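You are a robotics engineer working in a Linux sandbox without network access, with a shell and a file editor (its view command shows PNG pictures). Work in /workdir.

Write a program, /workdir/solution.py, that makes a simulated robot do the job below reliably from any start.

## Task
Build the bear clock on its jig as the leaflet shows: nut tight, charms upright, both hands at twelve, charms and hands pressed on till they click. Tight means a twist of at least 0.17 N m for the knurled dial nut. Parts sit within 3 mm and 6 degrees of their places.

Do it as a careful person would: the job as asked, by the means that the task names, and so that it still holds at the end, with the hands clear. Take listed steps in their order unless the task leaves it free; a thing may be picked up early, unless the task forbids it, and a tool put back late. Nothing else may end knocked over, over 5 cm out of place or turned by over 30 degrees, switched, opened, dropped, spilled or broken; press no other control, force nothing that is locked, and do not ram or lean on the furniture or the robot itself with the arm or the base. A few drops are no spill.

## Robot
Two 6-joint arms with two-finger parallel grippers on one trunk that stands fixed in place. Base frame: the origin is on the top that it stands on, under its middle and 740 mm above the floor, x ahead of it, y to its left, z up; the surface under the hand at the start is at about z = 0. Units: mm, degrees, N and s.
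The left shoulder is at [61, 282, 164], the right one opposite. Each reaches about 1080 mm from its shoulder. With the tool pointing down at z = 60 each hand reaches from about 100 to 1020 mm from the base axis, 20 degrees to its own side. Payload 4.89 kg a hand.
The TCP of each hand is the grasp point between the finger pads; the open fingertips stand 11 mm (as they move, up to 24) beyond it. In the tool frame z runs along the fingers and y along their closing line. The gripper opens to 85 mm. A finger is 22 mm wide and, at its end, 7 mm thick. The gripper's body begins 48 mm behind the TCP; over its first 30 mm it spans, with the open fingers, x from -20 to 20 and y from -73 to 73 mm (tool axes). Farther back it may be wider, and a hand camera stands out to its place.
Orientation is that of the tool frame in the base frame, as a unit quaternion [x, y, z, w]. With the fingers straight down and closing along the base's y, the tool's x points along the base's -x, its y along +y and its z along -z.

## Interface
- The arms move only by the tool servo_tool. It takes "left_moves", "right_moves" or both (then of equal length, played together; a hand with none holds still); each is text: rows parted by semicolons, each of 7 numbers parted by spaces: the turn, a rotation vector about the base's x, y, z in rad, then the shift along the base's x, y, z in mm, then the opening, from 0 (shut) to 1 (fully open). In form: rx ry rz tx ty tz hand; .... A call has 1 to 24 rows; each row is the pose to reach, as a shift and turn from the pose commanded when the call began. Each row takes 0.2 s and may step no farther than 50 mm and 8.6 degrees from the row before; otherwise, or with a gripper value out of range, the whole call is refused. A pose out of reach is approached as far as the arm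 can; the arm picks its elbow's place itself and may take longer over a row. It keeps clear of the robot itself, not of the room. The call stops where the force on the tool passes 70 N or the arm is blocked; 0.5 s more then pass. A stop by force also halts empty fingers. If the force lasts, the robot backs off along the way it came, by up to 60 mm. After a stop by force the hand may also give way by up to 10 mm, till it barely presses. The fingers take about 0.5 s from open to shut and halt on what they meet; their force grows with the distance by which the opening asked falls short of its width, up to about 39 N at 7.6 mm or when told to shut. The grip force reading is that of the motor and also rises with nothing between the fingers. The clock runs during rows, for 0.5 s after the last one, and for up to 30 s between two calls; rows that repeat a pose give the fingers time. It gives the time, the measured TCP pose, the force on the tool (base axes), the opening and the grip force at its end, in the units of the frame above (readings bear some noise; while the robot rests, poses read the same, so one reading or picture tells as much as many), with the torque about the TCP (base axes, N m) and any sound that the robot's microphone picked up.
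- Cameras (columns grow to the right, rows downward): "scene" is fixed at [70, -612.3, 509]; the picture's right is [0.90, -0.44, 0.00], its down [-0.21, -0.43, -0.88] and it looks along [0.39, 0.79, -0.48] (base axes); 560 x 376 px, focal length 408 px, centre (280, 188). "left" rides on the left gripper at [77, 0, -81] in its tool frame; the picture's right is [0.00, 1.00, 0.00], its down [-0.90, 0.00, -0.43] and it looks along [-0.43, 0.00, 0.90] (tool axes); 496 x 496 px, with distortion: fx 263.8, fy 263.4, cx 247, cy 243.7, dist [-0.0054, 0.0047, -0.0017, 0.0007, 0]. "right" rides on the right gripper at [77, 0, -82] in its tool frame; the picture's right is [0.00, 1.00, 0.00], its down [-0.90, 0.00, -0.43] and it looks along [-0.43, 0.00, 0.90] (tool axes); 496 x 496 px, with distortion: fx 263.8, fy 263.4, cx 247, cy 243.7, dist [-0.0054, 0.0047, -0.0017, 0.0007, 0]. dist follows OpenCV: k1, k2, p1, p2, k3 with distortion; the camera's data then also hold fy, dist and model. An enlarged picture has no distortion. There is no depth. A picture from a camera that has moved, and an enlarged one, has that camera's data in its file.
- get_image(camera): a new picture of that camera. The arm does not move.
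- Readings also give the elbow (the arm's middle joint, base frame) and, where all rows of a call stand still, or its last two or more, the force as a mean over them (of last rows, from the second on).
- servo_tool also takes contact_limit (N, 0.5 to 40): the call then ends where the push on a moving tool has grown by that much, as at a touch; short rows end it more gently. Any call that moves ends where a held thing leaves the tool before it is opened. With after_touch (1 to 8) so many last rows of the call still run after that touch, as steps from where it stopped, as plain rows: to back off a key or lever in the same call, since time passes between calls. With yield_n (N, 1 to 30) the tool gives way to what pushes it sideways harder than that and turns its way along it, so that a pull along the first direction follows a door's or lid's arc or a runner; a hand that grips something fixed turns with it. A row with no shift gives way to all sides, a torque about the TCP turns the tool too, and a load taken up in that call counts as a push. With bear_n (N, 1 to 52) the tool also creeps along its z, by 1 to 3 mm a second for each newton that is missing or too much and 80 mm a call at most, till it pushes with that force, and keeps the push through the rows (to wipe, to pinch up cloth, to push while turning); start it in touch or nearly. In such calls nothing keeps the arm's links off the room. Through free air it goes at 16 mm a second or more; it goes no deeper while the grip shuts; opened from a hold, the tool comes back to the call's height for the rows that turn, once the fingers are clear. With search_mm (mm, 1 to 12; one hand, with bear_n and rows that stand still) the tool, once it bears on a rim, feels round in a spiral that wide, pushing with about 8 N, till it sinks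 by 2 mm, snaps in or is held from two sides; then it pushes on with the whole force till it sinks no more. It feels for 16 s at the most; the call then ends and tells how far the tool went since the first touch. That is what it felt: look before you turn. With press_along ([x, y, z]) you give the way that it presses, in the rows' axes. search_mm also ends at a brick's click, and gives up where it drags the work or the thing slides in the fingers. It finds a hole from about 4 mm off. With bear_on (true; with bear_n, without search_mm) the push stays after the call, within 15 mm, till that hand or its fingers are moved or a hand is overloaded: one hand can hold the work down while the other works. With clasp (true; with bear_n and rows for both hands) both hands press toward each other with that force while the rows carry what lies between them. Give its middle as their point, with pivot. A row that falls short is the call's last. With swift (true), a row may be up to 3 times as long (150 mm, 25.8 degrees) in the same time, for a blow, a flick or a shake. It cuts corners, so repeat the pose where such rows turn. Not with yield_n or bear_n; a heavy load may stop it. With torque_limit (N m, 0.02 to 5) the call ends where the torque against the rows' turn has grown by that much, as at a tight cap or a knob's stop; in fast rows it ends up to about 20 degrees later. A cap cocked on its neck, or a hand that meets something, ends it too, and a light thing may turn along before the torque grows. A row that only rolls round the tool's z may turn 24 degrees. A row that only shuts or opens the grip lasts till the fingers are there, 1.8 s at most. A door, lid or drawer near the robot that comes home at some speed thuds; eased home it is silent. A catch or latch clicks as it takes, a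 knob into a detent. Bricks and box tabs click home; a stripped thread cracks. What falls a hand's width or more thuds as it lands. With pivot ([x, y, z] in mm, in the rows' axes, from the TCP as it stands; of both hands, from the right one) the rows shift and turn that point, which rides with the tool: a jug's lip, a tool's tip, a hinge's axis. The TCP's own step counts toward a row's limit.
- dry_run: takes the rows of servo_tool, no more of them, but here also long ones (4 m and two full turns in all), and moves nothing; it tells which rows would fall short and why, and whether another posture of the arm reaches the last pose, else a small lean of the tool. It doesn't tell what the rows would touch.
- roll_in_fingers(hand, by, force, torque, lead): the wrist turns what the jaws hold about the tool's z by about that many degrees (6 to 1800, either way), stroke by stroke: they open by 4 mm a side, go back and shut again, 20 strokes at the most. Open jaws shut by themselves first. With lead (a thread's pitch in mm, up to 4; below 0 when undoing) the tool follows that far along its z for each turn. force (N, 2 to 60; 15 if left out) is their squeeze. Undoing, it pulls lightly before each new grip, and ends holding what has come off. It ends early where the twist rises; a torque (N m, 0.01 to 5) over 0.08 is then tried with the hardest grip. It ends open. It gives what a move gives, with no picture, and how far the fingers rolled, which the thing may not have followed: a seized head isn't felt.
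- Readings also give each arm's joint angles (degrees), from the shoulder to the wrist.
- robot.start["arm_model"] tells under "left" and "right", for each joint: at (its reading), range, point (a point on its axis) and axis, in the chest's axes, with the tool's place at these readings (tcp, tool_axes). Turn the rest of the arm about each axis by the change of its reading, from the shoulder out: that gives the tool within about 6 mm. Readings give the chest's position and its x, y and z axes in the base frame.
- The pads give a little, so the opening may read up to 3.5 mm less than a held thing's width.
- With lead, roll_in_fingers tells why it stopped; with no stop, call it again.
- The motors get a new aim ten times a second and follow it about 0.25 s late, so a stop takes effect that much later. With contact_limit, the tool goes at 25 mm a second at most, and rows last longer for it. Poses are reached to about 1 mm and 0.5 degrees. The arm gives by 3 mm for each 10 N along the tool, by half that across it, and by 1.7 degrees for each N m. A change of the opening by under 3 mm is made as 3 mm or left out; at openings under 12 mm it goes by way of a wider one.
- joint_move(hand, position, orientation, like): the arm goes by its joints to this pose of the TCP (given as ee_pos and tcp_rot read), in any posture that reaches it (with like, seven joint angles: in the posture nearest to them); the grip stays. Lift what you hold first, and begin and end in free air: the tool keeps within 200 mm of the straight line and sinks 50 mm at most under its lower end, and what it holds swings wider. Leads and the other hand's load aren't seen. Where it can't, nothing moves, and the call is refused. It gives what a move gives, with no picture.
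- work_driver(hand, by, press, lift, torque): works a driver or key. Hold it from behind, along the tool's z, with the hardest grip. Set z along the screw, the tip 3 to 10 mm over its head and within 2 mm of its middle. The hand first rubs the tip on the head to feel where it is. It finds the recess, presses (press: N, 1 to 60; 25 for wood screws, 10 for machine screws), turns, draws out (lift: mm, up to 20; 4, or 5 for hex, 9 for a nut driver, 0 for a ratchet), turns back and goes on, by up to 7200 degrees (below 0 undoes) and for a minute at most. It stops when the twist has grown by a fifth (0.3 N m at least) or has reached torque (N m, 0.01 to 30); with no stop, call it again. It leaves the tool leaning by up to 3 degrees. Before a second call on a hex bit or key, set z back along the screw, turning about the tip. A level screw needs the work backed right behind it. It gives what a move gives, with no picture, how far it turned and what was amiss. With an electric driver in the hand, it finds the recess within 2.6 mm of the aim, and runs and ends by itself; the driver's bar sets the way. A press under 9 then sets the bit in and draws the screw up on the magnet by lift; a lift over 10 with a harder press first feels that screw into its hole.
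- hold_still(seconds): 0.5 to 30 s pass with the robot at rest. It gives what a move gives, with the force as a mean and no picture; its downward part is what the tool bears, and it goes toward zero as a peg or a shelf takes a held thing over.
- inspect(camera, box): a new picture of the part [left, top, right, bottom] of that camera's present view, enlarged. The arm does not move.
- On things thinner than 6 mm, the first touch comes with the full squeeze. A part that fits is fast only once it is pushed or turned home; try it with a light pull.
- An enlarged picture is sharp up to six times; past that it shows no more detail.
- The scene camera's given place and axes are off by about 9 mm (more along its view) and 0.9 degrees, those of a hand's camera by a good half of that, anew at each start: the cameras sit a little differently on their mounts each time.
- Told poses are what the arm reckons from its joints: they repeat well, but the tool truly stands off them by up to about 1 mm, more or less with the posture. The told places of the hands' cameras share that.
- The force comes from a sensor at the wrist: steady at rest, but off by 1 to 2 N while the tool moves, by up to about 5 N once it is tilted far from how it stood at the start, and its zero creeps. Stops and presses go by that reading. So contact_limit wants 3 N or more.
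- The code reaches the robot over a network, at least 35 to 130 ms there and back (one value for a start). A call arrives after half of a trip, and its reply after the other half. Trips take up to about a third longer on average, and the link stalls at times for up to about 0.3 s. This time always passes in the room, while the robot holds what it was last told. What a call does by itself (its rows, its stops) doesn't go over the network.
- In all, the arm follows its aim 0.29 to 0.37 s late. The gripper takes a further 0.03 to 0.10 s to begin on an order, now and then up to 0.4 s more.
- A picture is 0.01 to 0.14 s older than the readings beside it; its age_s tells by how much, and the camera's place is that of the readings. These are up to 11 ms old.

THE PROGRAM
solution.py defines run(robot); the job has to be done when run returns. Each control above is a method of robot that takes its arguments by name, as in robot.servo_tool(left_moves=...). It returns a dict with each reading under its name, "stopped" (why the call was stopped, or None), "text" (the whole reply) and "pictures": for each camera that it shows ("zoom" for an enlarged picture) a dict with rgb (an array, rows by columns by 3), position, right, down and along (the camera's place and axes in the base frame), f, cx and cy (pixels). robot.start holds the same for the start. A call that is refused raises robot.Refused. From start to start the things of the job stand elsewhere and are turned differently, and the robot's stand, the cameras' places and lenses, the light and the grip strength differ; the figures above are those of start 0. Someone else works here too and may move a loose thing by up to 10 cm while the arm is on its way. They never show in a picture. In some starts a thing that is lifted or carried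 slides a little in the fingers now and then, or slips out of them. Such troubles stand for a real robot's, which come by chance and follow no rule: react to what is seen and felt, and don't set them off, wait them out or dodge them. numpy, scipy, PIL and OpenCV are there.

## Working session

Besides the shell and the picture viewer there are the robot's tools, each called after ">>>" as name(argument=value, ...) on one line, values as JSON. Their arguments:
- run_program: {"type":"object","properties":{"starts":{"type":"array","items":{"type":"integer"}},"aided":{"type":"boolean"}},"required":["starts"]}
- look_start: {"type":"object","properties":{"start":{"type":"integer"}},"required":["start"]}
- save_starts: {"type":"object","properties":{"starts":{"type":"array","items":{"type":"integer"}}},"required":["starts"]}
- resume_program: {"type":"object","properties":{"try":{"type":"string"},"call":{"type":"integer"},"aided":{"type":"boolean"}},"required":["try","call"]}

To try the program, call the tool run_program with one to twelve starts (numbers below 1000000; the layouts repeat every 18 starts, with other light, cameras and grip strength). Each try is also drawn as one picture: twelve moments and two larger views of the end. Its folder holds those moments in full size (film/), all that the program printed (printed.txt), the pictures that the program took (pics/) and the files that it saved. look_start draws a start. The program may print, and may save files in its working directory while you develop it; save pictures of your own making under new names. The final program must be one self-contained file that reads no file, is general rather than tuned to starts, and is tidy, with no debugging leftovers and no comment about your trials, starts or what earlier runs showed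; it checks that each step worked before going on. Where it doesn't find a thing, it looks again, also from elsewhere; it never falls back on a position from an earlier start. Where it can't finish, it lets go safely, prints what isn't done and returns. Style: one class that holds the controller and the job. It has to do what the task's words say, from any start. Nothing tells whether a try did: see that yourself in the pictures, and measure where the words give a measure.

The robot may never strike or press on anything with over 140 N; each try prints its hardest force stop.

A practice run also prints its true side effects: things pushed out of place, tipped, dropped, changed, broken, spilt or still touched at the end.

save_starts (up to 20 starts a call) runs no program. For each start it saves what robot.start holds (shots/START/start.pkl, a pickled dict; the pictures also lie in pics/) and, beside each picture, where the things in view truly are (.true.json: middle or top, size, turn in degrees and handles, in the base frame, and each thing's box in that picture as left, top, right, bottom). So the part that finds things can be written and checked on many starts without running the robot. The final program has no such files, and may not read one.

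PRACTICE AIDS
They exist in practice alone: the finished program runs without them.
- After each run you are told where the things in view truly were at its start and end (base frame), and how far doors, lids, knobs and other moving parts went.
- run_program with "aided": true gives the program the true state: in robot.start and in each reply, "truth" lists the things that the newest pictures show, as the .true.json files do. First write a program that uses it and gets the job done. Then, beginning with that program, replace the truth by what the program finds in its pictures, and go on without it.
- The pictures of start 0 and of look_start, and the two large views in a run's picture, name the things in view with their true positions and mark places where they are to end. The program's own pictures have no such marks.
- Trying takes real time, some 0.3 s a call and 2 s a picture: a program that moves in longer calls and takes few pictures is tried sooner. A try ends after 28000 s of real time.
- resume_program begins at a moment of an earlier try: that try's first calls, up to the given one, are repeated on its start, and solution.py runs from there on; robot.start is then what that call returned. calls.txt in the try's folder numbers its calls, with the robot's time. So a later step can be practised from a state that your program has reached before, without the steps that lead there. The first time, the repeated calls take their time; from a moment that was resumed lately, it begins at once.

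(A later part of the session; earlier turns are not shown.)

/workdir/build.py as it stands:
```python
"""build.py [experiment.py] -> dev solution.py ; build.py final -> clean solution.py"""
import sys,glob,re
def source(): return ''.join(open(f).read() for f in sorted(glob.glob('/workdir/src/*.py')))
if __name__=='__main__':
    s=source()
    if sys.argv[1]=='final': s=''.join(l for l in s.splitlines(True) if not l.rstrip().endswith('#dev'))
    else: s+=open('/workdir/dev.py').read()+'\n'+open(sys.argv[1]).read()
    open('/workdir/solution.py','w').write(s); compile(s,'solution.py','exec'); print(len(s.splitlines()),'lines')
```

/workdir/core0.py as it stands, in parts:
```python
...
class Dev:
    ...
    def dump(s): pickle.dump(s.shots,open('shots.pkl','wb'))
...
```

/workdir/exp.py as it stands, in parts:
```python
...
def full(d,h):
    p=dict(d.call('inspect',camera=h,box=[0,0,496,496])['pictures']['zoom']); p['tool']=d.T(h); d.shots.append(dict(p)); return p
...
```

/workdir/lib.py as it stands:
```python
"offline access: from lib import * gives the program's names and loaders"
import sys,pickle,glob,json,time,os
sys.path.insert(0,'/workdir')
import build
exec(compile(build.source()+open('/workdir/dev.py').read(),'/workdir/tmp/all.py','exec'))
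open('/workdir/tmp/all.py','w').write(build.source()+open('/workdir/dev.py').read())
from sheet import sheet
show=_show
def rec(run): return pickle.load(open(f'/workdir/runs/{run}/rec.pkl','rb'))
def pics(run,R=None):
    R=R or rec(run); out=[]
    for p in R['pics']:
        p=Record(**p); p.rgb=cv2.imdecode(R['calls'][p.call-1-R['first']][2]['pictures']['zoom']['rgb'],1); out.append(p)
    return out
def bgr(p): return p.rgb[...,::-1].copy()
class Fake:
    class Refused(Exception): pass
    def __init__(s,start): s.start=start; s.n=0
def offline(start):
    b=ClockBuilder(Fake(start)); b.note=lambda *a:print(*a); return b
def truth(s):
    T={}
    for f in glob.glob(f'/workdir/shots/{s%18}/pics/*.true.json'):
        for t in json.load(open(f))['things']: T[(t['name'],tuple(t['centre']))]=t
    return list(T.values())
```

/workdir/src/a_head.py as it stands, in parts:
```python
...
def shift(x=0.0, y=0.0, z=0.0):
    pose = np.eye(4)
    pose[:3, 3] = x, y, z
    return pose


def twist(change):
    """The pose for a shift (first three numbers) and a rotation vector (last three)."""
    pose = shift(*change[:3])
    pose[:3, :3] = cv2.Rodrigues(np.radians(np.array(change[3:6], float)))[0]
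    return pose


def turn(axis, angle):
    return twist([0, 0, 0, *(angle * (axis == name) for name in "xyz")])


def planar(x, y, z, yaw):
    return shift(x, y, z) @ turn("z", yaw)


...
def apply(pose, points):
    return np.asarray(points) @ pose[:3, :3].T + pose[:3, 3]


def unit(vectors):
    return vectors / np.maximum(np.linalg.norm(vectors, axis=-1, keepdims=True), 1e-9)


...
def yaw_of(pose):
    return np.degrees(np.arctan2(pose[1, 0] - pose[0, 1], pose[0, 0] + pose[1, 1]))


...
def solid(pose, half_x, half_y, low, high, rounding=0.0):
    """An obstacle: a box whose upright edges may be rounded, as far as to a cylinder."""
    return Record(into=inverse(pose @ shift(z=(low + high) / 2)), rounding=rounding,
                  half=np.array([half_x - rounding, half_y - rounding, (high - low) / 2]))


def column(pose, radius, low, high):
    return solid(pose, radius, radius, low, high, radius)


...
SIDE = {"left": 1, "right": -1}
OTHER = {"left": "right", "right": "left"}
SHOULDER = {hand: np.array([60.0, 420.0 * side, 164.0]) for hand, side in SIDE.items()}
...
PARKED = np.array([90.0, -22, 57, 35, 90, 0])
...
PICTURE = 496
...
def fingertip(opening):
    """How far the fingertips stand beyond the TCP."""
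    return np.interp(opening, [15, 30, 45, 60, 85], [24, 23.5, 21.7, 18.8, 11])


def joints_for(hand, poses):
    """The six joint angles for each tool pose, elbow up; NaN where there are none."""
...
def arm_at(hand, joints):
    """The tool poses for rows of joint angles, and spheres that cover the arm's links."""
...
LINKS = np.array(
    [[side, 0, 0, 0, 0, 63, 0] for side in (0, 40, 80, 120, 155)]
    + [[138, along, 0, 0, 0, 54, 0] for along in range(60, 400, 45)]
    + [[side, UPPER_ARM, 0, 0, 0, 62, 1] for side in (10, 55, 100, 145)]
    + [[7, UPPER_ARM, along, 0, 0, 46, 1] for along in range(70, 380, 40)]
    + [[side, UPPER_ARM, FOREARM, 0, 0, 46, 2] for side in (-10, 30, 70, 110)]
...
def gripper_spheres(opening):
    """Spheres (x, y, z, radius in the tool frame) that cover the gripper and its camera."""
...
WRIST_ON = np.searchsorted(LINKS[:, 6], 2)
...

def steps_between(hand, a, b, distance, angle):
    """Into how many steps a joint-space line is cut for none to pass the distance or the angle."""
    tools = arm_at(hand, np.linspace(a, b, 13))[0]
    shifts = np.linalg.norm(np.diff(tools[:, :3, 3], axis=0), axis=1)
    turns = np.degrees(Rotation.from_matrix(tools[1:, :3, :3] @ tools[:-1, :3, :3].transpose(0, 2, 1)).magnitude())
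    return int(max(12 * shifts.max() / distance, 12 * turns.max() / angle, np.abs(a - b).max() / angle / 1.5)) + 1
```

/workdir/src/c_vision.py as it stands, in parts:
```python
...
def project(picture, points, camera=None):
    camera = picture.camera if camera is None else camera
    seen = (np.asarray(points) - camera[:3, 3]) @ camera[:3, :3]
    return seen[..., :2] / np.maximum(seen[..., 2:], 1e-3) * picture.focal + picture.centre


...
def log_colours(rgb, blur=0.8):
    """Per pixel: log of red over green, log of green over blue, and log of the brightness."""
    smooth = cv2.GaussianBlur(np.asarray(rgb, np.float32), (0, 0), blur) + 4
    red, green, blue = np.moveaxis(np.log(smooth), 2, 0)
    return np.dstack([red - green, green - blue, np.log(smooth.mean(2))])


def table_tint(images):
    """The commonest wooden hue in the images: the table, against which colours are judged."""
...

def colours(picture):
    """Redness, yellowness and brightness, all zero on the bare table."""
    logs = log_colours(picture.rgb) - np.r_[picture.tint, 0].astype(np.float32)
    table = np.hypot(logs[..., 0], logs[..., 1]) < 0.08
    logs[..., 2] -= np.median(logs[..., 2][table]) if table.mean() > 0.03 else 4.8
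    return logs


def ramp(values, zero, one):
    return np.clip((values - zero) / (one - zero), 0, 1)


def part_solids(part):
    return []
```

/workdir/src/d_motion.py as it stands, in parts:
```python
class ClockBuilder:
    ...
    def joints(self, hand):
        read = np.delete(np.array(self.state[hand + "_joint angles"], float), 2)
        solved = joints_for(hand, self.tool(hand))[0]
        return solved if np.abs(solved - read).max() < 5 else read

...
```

View /workdir/tmp/a.png

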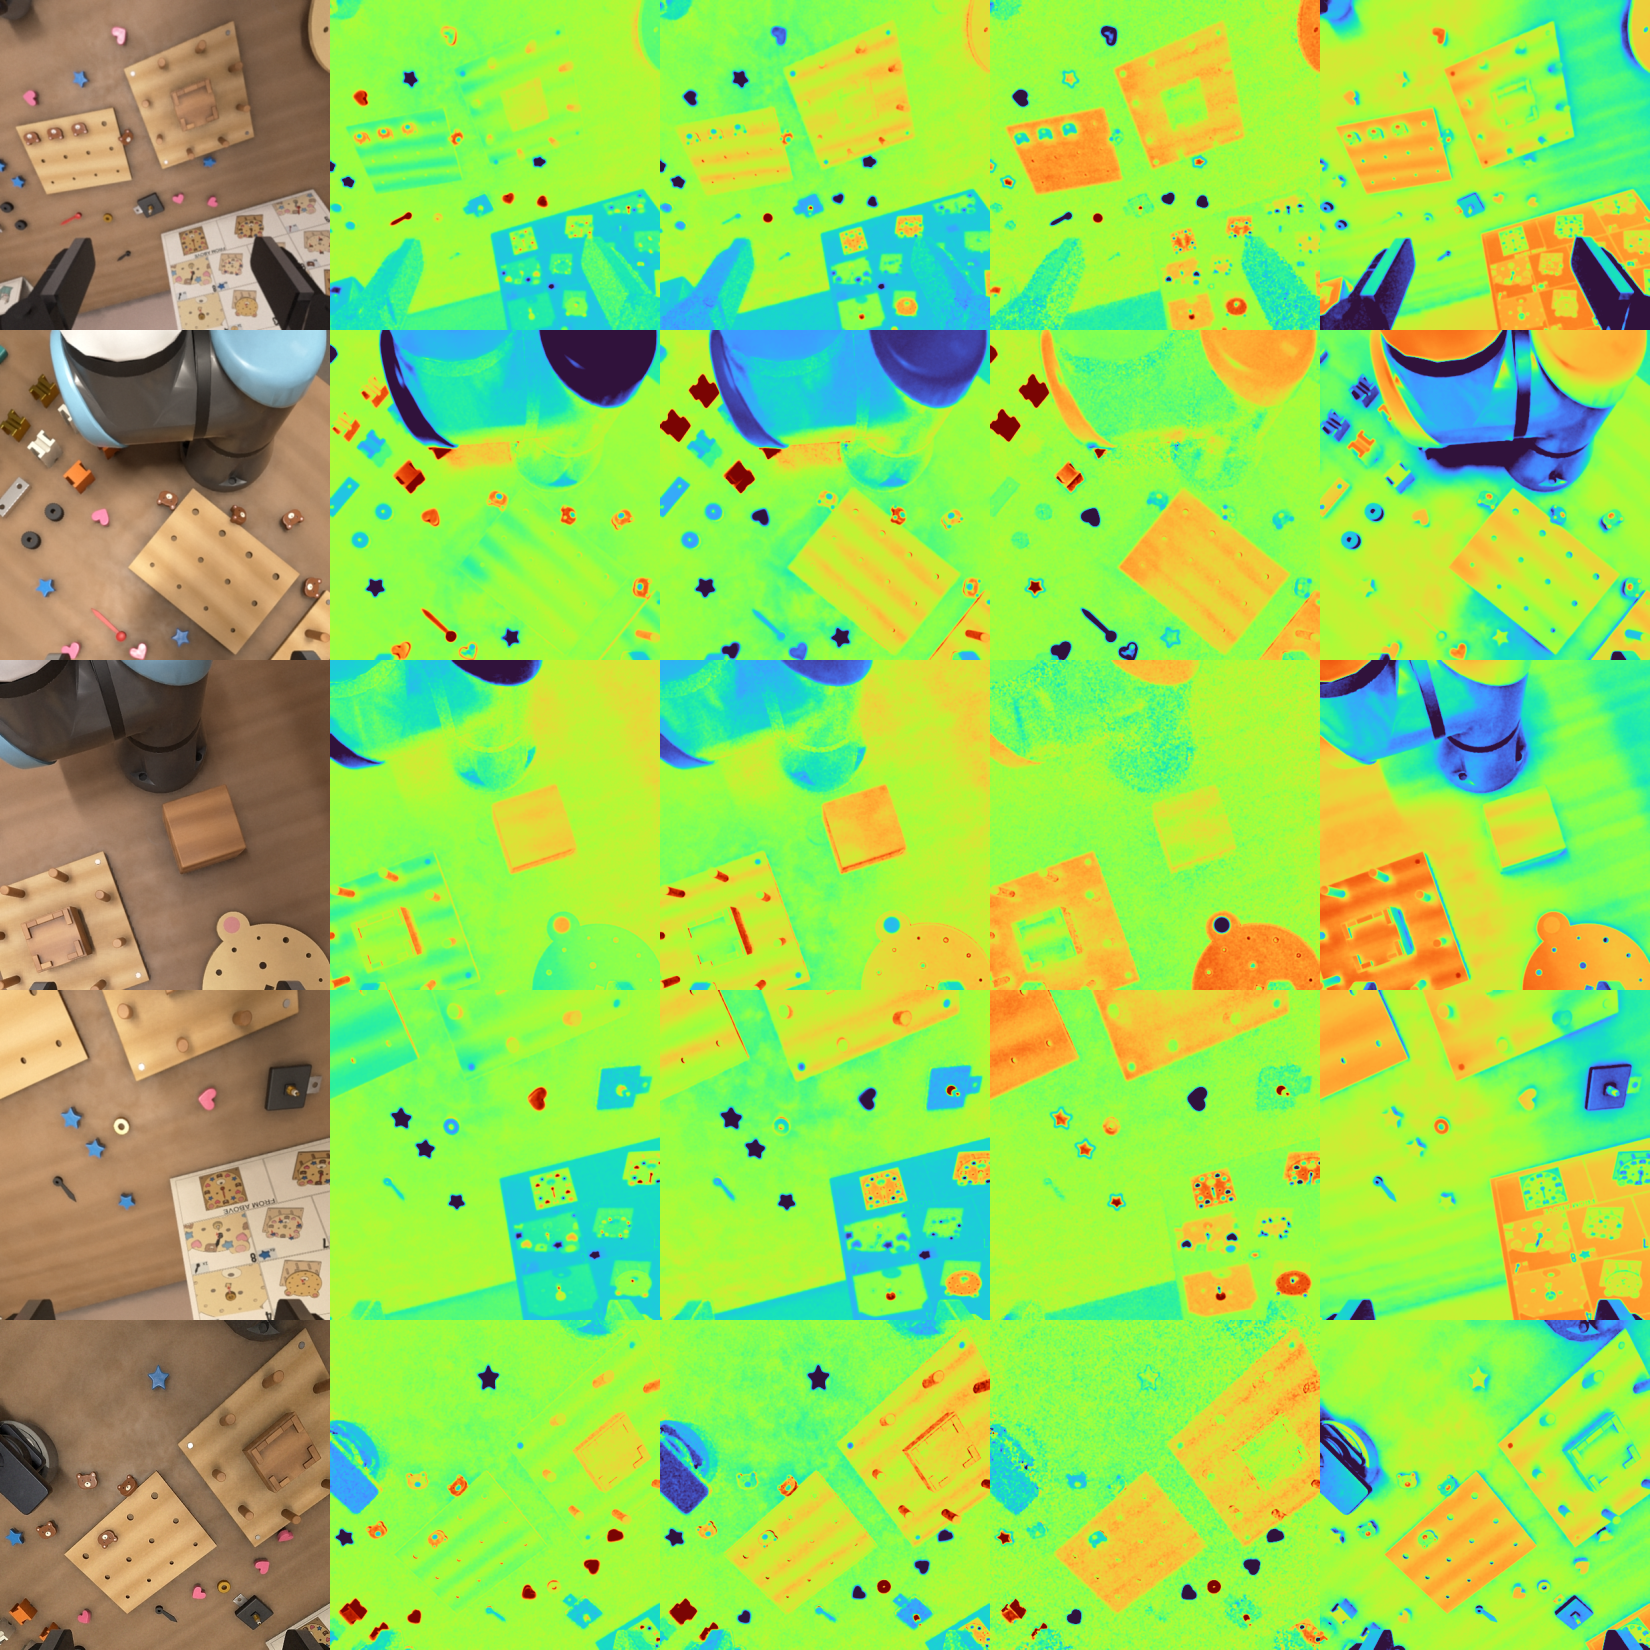

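```bash
cd /workdir; cat m_jig2.py | head -20; cat > src/b_models.py <<'E'


# ---------------------------------------------------------------------------- the kit

def ring(radius, count=24, centre=(0, 0), first=0.0):
    angles = np.radians(first + np.arange(count) * 360 / count)
    return np.c_[np.cos(angles), np.sin(angles)] * radius + centre


def rectangle(half_x, half_y, centre=(0, 0)):
    return np.array([[-half_x, -half_y], [half_x, -half_y], [half_x, half_y], [-half_x, half_y]], float) + centre


def mirrored(right_half):
    right_half = np.array(right_half, float)
    return np.vstack([right_half, right_half[-2:0:-1] * [-1, 1]])


def lifted(outline, height):
    return np.c_[outline, np.full(len(outline), height)]


def along(outline, height, count):
    """Evenly spaced points of a closed outline with its direction there: rows of six numbers."""
    closed = np.vstack([outline, outline[:1]])
    length = np.r_[0, np.cumsum(np.linalg.norm(np.diff(closed, axis=0), axis=1))]
    places = (np.arange(count) + 0.5) * length[-1] / count
    here, before, after = (np.c_[np.interp(places + step, length, closed[:, 0]), np.interp(places + step, length, closed[:, 1])]
                           for step in (0, -0.2, 0.2))
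    return np.c_[lifted(here, height), lifted(unit(after - before), 0)]


def circle(radius, height, count, centre=(0, 0)):
    return along(ring(radius, 96, centre), height, count)


def hour_mark(hour):
    """The place of a charm in the dial's frame."""
    return 86 * np.sin(np.radians(30 * hour)), 86 * np.cos(np.radians(30 * hour))


BOARD_TOP, NEST_FLOOR, POST_TOP, DIAL_TOP = 12.0, 46.2, 61.2, 71.3
POSTS = ring(99.3, 8, first=22.5)
EAR_BEARINGS = (48.75, 131.25)
EARS = np.array([[76.4, 87.1], [-76.4, 87.1]])
RACK_HOLES = [(56 * (across - 1.5), 56 * (row - 1), 5 - row) for across in range(4) for row in range(3)]

JIG_EDGES = np.vstack([along(rectangle(112, 112), BOARD_TOP, 64), along(rectangle(36.4, 36.4), 52, 24)]
                      + [circle(3.8, 14.3, 8, corner) for corner in rectangle(98, 98)]
                      + [circle(6.5, POST_TOP, 8, post) for post in POSTS])
RACK_EDGES = np.vstack([along(rectangle(112, 84), BOARD_TOP, 56)] + [circle(r, BOARD_TOP, 8, (x, y)) for x, y, r in RACK_HOLES])
BLOCK_EDGES = along(rectangle(50, 50), 60, 40)
DIAL_EDGES = np.vstack(
    [[row for row in circle(108, 0, 90) if np.linalg.norm(EARS - row[:2], axis=1).min() > 30]]
    + [[row for row in circle(27, 0, 28, ear) if np.hypot(*row[:2]) > 112] for ear in EARS]
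    + [circle(5 - hour % 3, 0, 12, hour_mark(hour)) for hour in range(12)]
    + [circle(13.5, 0, 16, (side * 80.2, 91.5)) for side in (1, -1)] + [circle(5.9, 0, 10, (side * 34.4, 22)) for side in (1, -1)])

# How things look from above: outlines painted in turn, 1 for their colour and -1 for its absence.
JIG_PLAN = [(rectangle(126, 126), -1), (rectangle(112, 112), 1), (rectangle(48, 48), 0), (rectangle(34, 34), -1)]
RACK_PLAN = [(rectangle(126, 98), -1), (rectangle(112, 84), 1)]
BLOCK_PLAN = [(rectangle(76, 76), -1), (rectangle(50, 50), 1)]
DIAL_PLAN = ([(ring(122, 48), -1)] + [(ring(41, 24, ear), -1) for ear in EARS] + [(ring(108, 48), 1)]
             + [(ring(27, 24, ear), 1) for ear in EARS] + [(ring(15, 24, ear * 1.05), -1) for ear in EARS]
             + [(ring(20, 24, (0, -32)), -1)])
LEAFLET_PLAN = [(rectangle(250, 18), -1), (rectangle(210, 9, (0, 9)), 1)]


def jig_solids(pose):
    walls = [solid(pose, 40, 40, 0, NEST_FLOOR - 0.5)] + [solid(pose @ shift(x, y), 11.5, 11.5, 0, 52) for x, y in rectangle(25, 25)]
    return [solid(pose, 112, 112, 0, BOARD_TOP)] + walls + [column(pose @ shift(x, y), 7.5, 0, POST_TOP) for x, y in POSTS]


def dial_solids(pose):
    return [column(pose, 108, -9, 0)] + [column(pose @ shift(x, y), 27, -9, 0) for x, y in EARS]


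def leaflet_solids(pose):
    """The leaning sheet and its stand, from the middle of the sheet's foot."""
    return [solid(pose @ turn("x", -27) @ shift(y=40), 215, 45, -20, 302), solid(pose @ shift(y=160), 215, 40, 0, 265)]
E
python3 - <<'E'
s=open('/workdir/src/c_vision.py').read()
i=s.index('def part_solids')
s=s[:i]+'''def sample(image, pixels, outside=0):
    pixels = np.asarray(pixels, np.float32)
    return cv2.remap(image, pixels.reshape(len(pixels), -1, 2), None, cv2.INTER_LINEAR,
                     borderValue=(outside,) * 4).reshape(pixels.shape[:-1] + image.shape[2:])


def paint(mask, pixels, value=1):
    cv2.fillPoly(mask, [np.round(np.clip(pixels, -4000, 4000) * 8).astype(np.int32)], value, shift=3)


def robot_mask(picture):
    """1 where the picture may show the robot itself."""
    mask = np.zeros((PICTURE, PICTURE), np.uint8)
    pad, tip = picture.opening / 2, fingertip(picture.opening)
    for side in (1, -1):
        corners = [(x, side * y, z) for x in (-11.5, 11.5) for y in (pad - 0.3, pad + 8) for z in (tip + 0.5, tip - 40)]
        paint(mask, cv2.convexHull(project(picture, apply(picture.tool, corners)).astype(np.float32))[:, 0])
    hand = gripper_spheres(picture.opening)[:-3]
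    spheres = [np.c_[apply(picture.tool, hand[:, :3]), hand[:, 3]][hand[:, 3] > 5], STANDING]
    spheres += [np.c_[arm_at(name, joints)[1][0], LINKS[:, 5] + 3][:WRIST_ON] for name, joints in picture.joints.items()]
    for *centre, radius in np.vstack(spheres):
        line = np.array(centre) - picture.camera[:3, 3]
        if line @ picture.camera[:3, 2] > 1.2 * radius:
            across = unit(np.cross(line, picture.camera[:3, 0]))
            paint(mask, project(picture, centre + ring(1.04 * radius, 16) @ [across, unit(np.cross(line, across))]))
    return mask


# ---------------------------------------------------------------------------- finding large things

CELL = 4.0


def pale_wood(picture):
    return ramp(picture.colours[..., 1] - picture.colours[..., 0], 0.05, 0.12)


def dark_wood(picture):
    red, yellow, bright = np.moveaxis(picture.colours, 2, 0)
    return ramp(red + yellow, 0.1, 0.25) * ramp(yellow - red, 0.13, 0.08) * ramp(bright, -0.5, -0.2)


def paper(picture):
    red, yellow, bright = np.moveaxis(picture.colours, 2, 0)
    return ramp(red, -0.07, -0.13) * ramp(red, -0.45, -0.35) * ramp(bright, 0.0, 0.2)


def match_plan(pictures, colour, plan, height, yaws, avoid=()):
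    """Where a plan fits best on the pictures as seen from above: (agreement up to 1, pose)."""
    xs, ys = np.arange(-60, 860, CELL), np.arange(-1100, 1400, CELL)
    cells = np.stack([*np.meshgrid(xs, ys), np.full((len(ys), len(xs)), height)], 2)
    total, weight = np.zeros((2, len(ys), len(xs)), np.float32)
    for picture in pictures:
        pixels, free = project(picture, cells), 1 - picture.robot.astype(np.float32)
        total += sample(cv2.blur((2 * colour(picture) - 1).astype(np.float32) * free, (3, 3)), pixels)
        weight += sample(free, pixels)
    mosaic = total / np.maximum(weight, 1)
    allowed = np.ones(mosaic.shape, np.float32)
    for pose, radius in avoid:
        allowed[np.linalg.norm(cells[..., :2] - pose[:2, 3], axis=2) < radius] = 0
    half = int(np.linalg.norm(np.vstack([outline for outline, _ in plan]), axis=1).max() / CELL) + 1
    best = 0.0, np.eye(4)
    for yaw in yaws:
        template = np.zeros((2 * half + 1, 2 * half + 1), np.float32)
        for outline, value in plan:
            paint(template, outline @ turn("z", yaw)[:2, :2].T / CELL + half, value)
        template /= 2 * np.where(template > 0, (template > 0).sum(), (template < 0).sum())
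        _, score, _, (across, down) = cv2.minMaxLoc(cv2.filter2D(mosaic, -1, template, borderType=cv2.BORDER_CONSTANT) * allowed)
        if score > best[0]:
            best = score, planar(xs[across], ys[down], 0, yaw)
    return best


# ---------------------------------------------------------------------------- fitting poses

FLAT, FREE = [0, 1, 5], [0, 1, 2, 3, 4, 5]


def find_edges(picture, field, edges, pose, camera, reach):
    """Looks across each projected edge point for the nearest strong step in the field.

    In a field of one channel only a step from inside to outside counts. Returns the points in
    view, the pixel found for each, the edge's normal there, and whether there was a step.
    """
    pixels = project(picture, apply(pose, edges[:, :3]), camera)
    tangents = unit(project(picture, apply(pose, edges[:, :3] + 0.1 * edges[:, 3:]), camera) - pixels)
    normals = tangents[:, ::-1] * [-1, 1]
    steps = np.arange(-int(reach) - 3, int(reach) + 4.0)
    lines = pixels[:, None] + steps[:, None] * normals[:, None]
    profile = sum(sample(field, lines + offset * tangents[:, None]) for offset in (-1.5, 0, 1.5)) / 3
    slope = profile[:, :-2] - profile[:, 2:]
    slope = np.linalg.norm(slope, axis=2) / 50 if field.ndim == 3 else slope
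    steps = steps[1:-1]
    peak = np.argmax((slope * np.exp(-0.5 * (steps / reach) ** 2))[:, 1:-1], 1) + 1
    before, at, after = (slope[np.arange(len(peak)), peak + k] for k in (-1, 0, 1))
    found = (at >= np.maximum(before, after)) & (at > 0.12)
    offsets = steps[peak] + found * 0.5 * (before - after) / np.minimum(before - 2 * at + after, -1e-6)
    free = sample(picture.robot, lines[:, [len(steps) // 2 - 2, len(steps) // 2 + 4]], 1).max(1) == 0
    return edges[free, :3], (pixels + normals * offsets[:, None])[free], normals[free], found[free]


def fit_pose(pictures, pose, evidence, reaches, free=FREE, calibrate=False, slack=None):
    """Moves a model till its edges lie on those in the pictures.

    evidence(picture, pose) gives the field to search and the model's edges; reaches are the search
    widths (mm), round by round; free names the freedoms, in the model's frame, and slack how far
    they are expected to be off. With calibrate, the camera's error is fitted too.
    Returns the pose, the share of the edge points that agree, and the camera's error.
    """
    change = np.zeros(12)
    free = list(free) + list(range(6, 12)) * calibrate
    stiffness = 1 / np.r_[np.full(6, 1e3) if slack is None else slack, [10] * 3, [1] * 3][free]
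    agreement = 0.0
    for reach in reaches:
        now, error = pose @ twist(change[:6]), twist(change[6:])
        seen = []
        for picture in pictures:
            scale = picture.focal / np.linalg.norm(now[:3, 3] - picture.camera[:3, 3])
            field, edges = evidence(picture, now)
            if len(edges):
                seen.append((picture, max(1.0, 0.3 * scale),
                             *find_edges(picture, field, edges, now, picture.camera @ error, max(2.0, reach * scale))))
        if sum(found.sum() for *_, found in seen) < 12:
            return pose, 0.0, np.eye(4)

        def misses(values):
            change[free] = values
            model, camera_error = pose @ twist(change[:6]), twist(change[6:])
            return np.concatenate(
                [((project(picture, apply(model, points), picture.camera @ camera_error) - pixels) * normals).sum(1)[found] / grain
                 for picture, grain, points, pixels, normals, found in seen] + [values * stiffness])

        fitted = least_squares(misses, change[free], loss="cauchy", f_scale=max(0.5, reach / 2), max_nfev=8)
        agreement = (np.abs(misses(fitted.x)[:-len(free)]) < 1.2).sum() / sum(len(found) for *_, found in seen)
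    return pose @ twist(change[:6]), agreement, twist(change[6:])


def printed(edges):
    """Evidence for a model whose edges show as any change of colour."""
    return lambda picture, pose: (picture.smooth, edges)


def part_solids(part):
    return []
'''
s=s.replace('''def colours(picture):
    """Redness, yellowness and brightness, all zero on the bare table."""
    logs = log_colours(picture.rgb) - np.r_[picture.tint, 0].astype(np.float32)''','''def colours(rgb, tint):
    """Redness, yellowness and brightness, all zero on the bare table."""
    logs = log_colours(rgb) - np.r_[tint, 0].astype(np.float32)''')
open('/workdir/src/c_vision.py','w').write(s)
s=open('/workdir/src/a_head.py').read()
s=s.replace('''

def steps_between''','''STANDING = np.array([(x, y, z, 76 - z / 8) for x, y, _ in SHOULDER.values() for z in (10, 50, 90)]
                    + [(0, 0, 20, 48), (0, 0, 60, 48)] + [(x, 0, 100, 40) for x in (-60, -20, 20, 55)]
                    + [(-8 - 0.23 * z, 0, 105 + z, 26) for z in range(30, 500, 30)])


def steps_between''',1)
open('/workdir/src/a_head.py','w').write(s)
E
cat >> lib.py <<'E'
def develop(run,tints=None):
    R=rec(run); P=pics(run,R)
    tints={h:table_tint([R['start']['pictures'][h]['rgb']]+[p.rgb for p in P if p.hand==h][:8]) for h in SIDE}
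    for p in P:
        if not hasattr(p,'joints'): p.joints={p.hand:joints_for(p.hand,p.tool)[0],OTHER[p.hand]:PARKED}
        p.colours=colours(p.rgb,tints[p.hand]); p.smooth=cv2.GaussianBlur(p.rgb.astype(np.float32),(0,0),0.8); p.robot=robot_mask(p)
    return P
def overlay(p,pts,im=None,col=(0,255,0)):
    im=bgr(p) if im is None else im
    for u in project(p,pts):
        if abs(u).max()<3000: cv2.circle(im,(int(round(u[0])),int(round(u[1]))),1,col,-1)
    return im
E
cat > t_stat.py <<'E'
from lib import *
out={}
for s in (0,1,2,3,5,6,7,8,11,14,15,17):
    P=develop(f'016_start{s}'); S=P[:7]; t=time.time()
    s1,_=match_plan(P[:1],pale_wood,JIG_PLAN,12,range(-135,-45,3))
    sj,J=match_plan(S,pale_wood,JIG_PLAN,12,range(-135,-45,3))
    sr,K=match_plan(S,pale_wood,RACK_PLAN,12,range(-180,0,3),[(J,150)])
    L=[p for p in P[7:] if p.hand=='left']
    J1,a0,_=fit_pose(L,J,printed(JIG_EDGES),[12,8],FLAT)
    J2,a,E=fit_pose(L,J1,printed(JIG_EDGES),[12,8,5,3,2,1,1],FLAT,True)
    for p in P:
        if p.hand=='left': p.camera=p.told@E; p.robot=robot_mask(p)
    K,ak,_=fit_pose(S,K,printed(RACK_EDGES),[10,5,2],FLAT)
    sd,D,z=max([(*match_plan(S,pale_wood,DIAL_PLAN,z,range(0,360,6),[(J,120),(K,100)]),z) for z in(9,45,69)],key=lambda r:r[0])
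    D,ad,_=fit_pose(S,shift(z=z)@D,printed(DIAL_EDGES),[15,10,6,4,2,2])
    sl,F=match_plan(S,paper,LEAFLET_PLAN,0,range(-130,-49,2))
    sl2,F2=match_plan(S,paper,LEAFLET_PLAN,0,range(-130,-49,2),[(F,400)])
    sb,B=match_plan(S,dark_wood,BLOCK_PLAN,60,range(0,90,5),[(J,130),(K,110)])
    print(s,'jig %.2f/%.2f %.2f'%(s1,sj,a),show(J2),E[:3,3],'rack %.2f %.2f'%(sr,ak),K[:2,3],'\n   dial %.2f %.2f'%(sd,ad),show(D),'leaf %.2f'%sl,F[:2,3],round(yaw_of(F)),'%.2f'%sl2,F2[:2,3],'block %.2f'%sb,B[:2,3],'%.1fs'%(time.time()-t))
    out[s]=dict(jig=J2,rack=K,dial=D,leaf=F,E=E)
pickle.dump(out,open('tmp/static.pkl','wb'))
E
python3 t_stat.py
```

```text
from m_jig import *
def rect(x0,x1,y0,y1,z,n=8,sides=range(4)):
    c=[(x1,y1,z),(x0,y1,z),(x0,y0,z),(x1,y0,z)]
    return [seg(c[k],c[(k+1)%4],n) for k in sides]
names='hx hy zp sx sy rs zs ring rp zpost bh zb wi wo zw gap'.split()
def jig(g,big):
    hx,hy,zp,sx,sy,rs,zs,ring,rp,zpost,bh,zb,wi,wo,zw,gap=g
    l=[]
    if big:
        l+=rect(-hx,hx,-hy,hy,zp,20)
        l+=[circ((i*sx,j*sy,zs),rs,12) for i in(-1,1) for j in(-1,1)]
        l+=[circ((ring*np.cos(t),ring*np.sin(t),zpost),rp,14) for t in np.radians(22.5+45*np.arange(8))]
    else:
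        l+=rect(-bh,bh,-bh,bh,zb,14)
        for s in(-1,1):
            for t in(-1,1): l+=rect(s*wi,s*wo,t*gap,t*wo,zw,5)
    return cat(l)
def fun(x,p):
    P,T=jig(x[3:],p['big']); R=rot('z',x[2]); return P@R.T+[x[0],x[1],0],T@R.T,DL
for p,bg in zip(pics,(1,1,1,0,0,0,1,0,0)): p['big']=bg
0 jig 0.57/0.59 0.61 (305.5 259.6 0.0 yaw -90.3 tilt 0.0) [-4.71  0.89  1.65] rack 0.78 0.60 [315.28 -29.47] 
   dial 0.85 0.78 (258.8 581.9 69.4 yaw -55.1 tilt 0.1) leaf 0.71 [608. 280.] -90 0.25 [ 576. -608.] block 0.31 [28. -4.] 2.9s
1 jig 0.57/0.59 0.65 (305.8 260.1 0.0 yaw -90.0 tilt 0.0) [-3.63  2.01 15.58] rack 0.69 0.64 [286.29 -15.38] 
   dial 0.81 0.87 (266.4 532.6 69.7 yaw -85.2 tilt 0.1) leaf 0.69 [612. 228.] -90 0.38 [ 608. -616.] block 0.35 [20.  0.] 2.9s
2 jig 0.45/0.44 0.63 (305.6 361.0 0.0 yaw -90.2 tilt 0.0) [-0.41 -1.39 -2.82] rack 0.55 0.63 [285.4   85.95] 
   dial 0.83 0.81 (337.7 638.7 70.7 yaw -106.5 tilt 0.1) leaf 0.67 [552. 400.] -78 0.33 [ 604. -512.] block 0.32 [ 40. -12.] 2.9s
3 jig 0.59/0.64 0.60 (306.0 160.2 0.0 yaw -90.1 tilt 0.0) [-0.68 -3.01  0.78] rack 0.81 0.79 [ 291.29 -131.28] 
   dial 0.81 0.88 (500.8 450.6 10.3 yaw 141.0 tilt 0.4) leaf 0.65 [596. 180.] -90 0.33 [ 608. -720.] block 0.79 [228. 428.] 2.7s
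5 jig 0.45/0.40 0.00 (388.0 524.0 0.0 yaw -105.0 tilt 0.0) [0. 0. 0.] rack 0.50 0.63 [237.09  34.86] 
   dial 0.36 0.22 (266.7 -556.2 22.6 yaw 82.7 tilt 26.4) leaf 0.70 [572. 304.] -90 0.56 [ 556. -564.] block 0.32 [28.  4.] 2.8s
6 jig 0.59/0.60 0.61 (254.6 810.5 0.0 yaw -89.9 tilt 0.0) [-5.86 -3.24  1.49] rack 0.68 0.68 [233.54 535.81] 
   dial 0.73 0.81 (315.2 1052.9 70.3 yaw -79.8 tilt 0.4) leaf 0.67 [536. 868.] -96 0.33 [856. 276.] block 0.23 [ 96. 448.] 2.9s
7 jig 0.44/0.43 0.63 (255.3 709.9 0.0 yaw -90.0 tilt 0.0) [ 4.87 -0.06  6.2 ] rack 0.44 0.14 [ 173.38 1071.85] 
   dial 0.37 0.08 (129.9 992.0 66.4 yaw -148.2 tilt 4.3) leaf 0.65 [508. 776.] -90 0.34 [ 652. 1228.] block 0.27 [840. 896.] 2.8s
8 jig 0.55/0.54 0.65 (304.8 360.4 0.0 yaw -90.2 tilt 0.0) [ 3.14 -0.49 -3.91] rack 0.85 0.78 [284.61  85.3 ] 
   dial 0.74 0.93 (275.0 615.4 52.3 yaw -83.7 tilt 20.0) leaf 0.67 [604. 360.] -92 0.39 [ 604. -516.] block 0.37 [184. 544.] 2.8s
11 jig 0.74/0.69 0.68 (306.4 360.6 0.0 yaw -90.0 tilt 0.0) [-3.14  2.83  3.12] rack 0.80 0.68 [287.23  85.36] 
   dial 0.86 0.90 (388.7 642.0 70.7 yaw -101.3 tilt 0.1) leaf 0.73 [612. 264.] -88 0.34 [212. 176.] block 0.32 [ 36. -12.] 2.9s
14 jig 0.61/0.66 0.62 (305.7 260.8 0.0 yaw -90.0 tilt 0.0) [ 4.27  1.95 -0.99] rack 0.82 0.78 [285.74 -14.87] 
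   dial 0.84 0.95 (265.3 542.5 69.7 yaw -114.2 tilt 0.4) leaf 0.60 [584. 360.] -102 0.39 [ 608. -616.] block 0.35 [20.  0.] 2.8s
15 jig 0.48/0.53 0.61 (254.7 310.3 0.0 yaw -89.8 tilt 0.0) [1.47 2.42 3.11] rack 0.80 0.73 [234.4   35.21] 
   dial 0.77 0.76 (209.7 563.8 68.2 yaw -106.8 tilt 0.3) leaf 0.70 [548. 400.] -94 0.41 [ 552. -548.] block 0.34 [24. -4.] 2.9s
17 jig 0.69/0.56 0.63 (303.8 360.1 0.0 yaw -90.2 tilt 0.0) [0.42 3.59 5.59] rack 0.78 0.68 [283.6   85.08] 
   dial 0.77 0.81 (302.5 596.5 70.0 yaw -124.3 tilt 0.1) leaf 0.68 [584. 392.] -82 0.43 [ 604. -516.] block 0.29 [32. -8.] 2.8s
```

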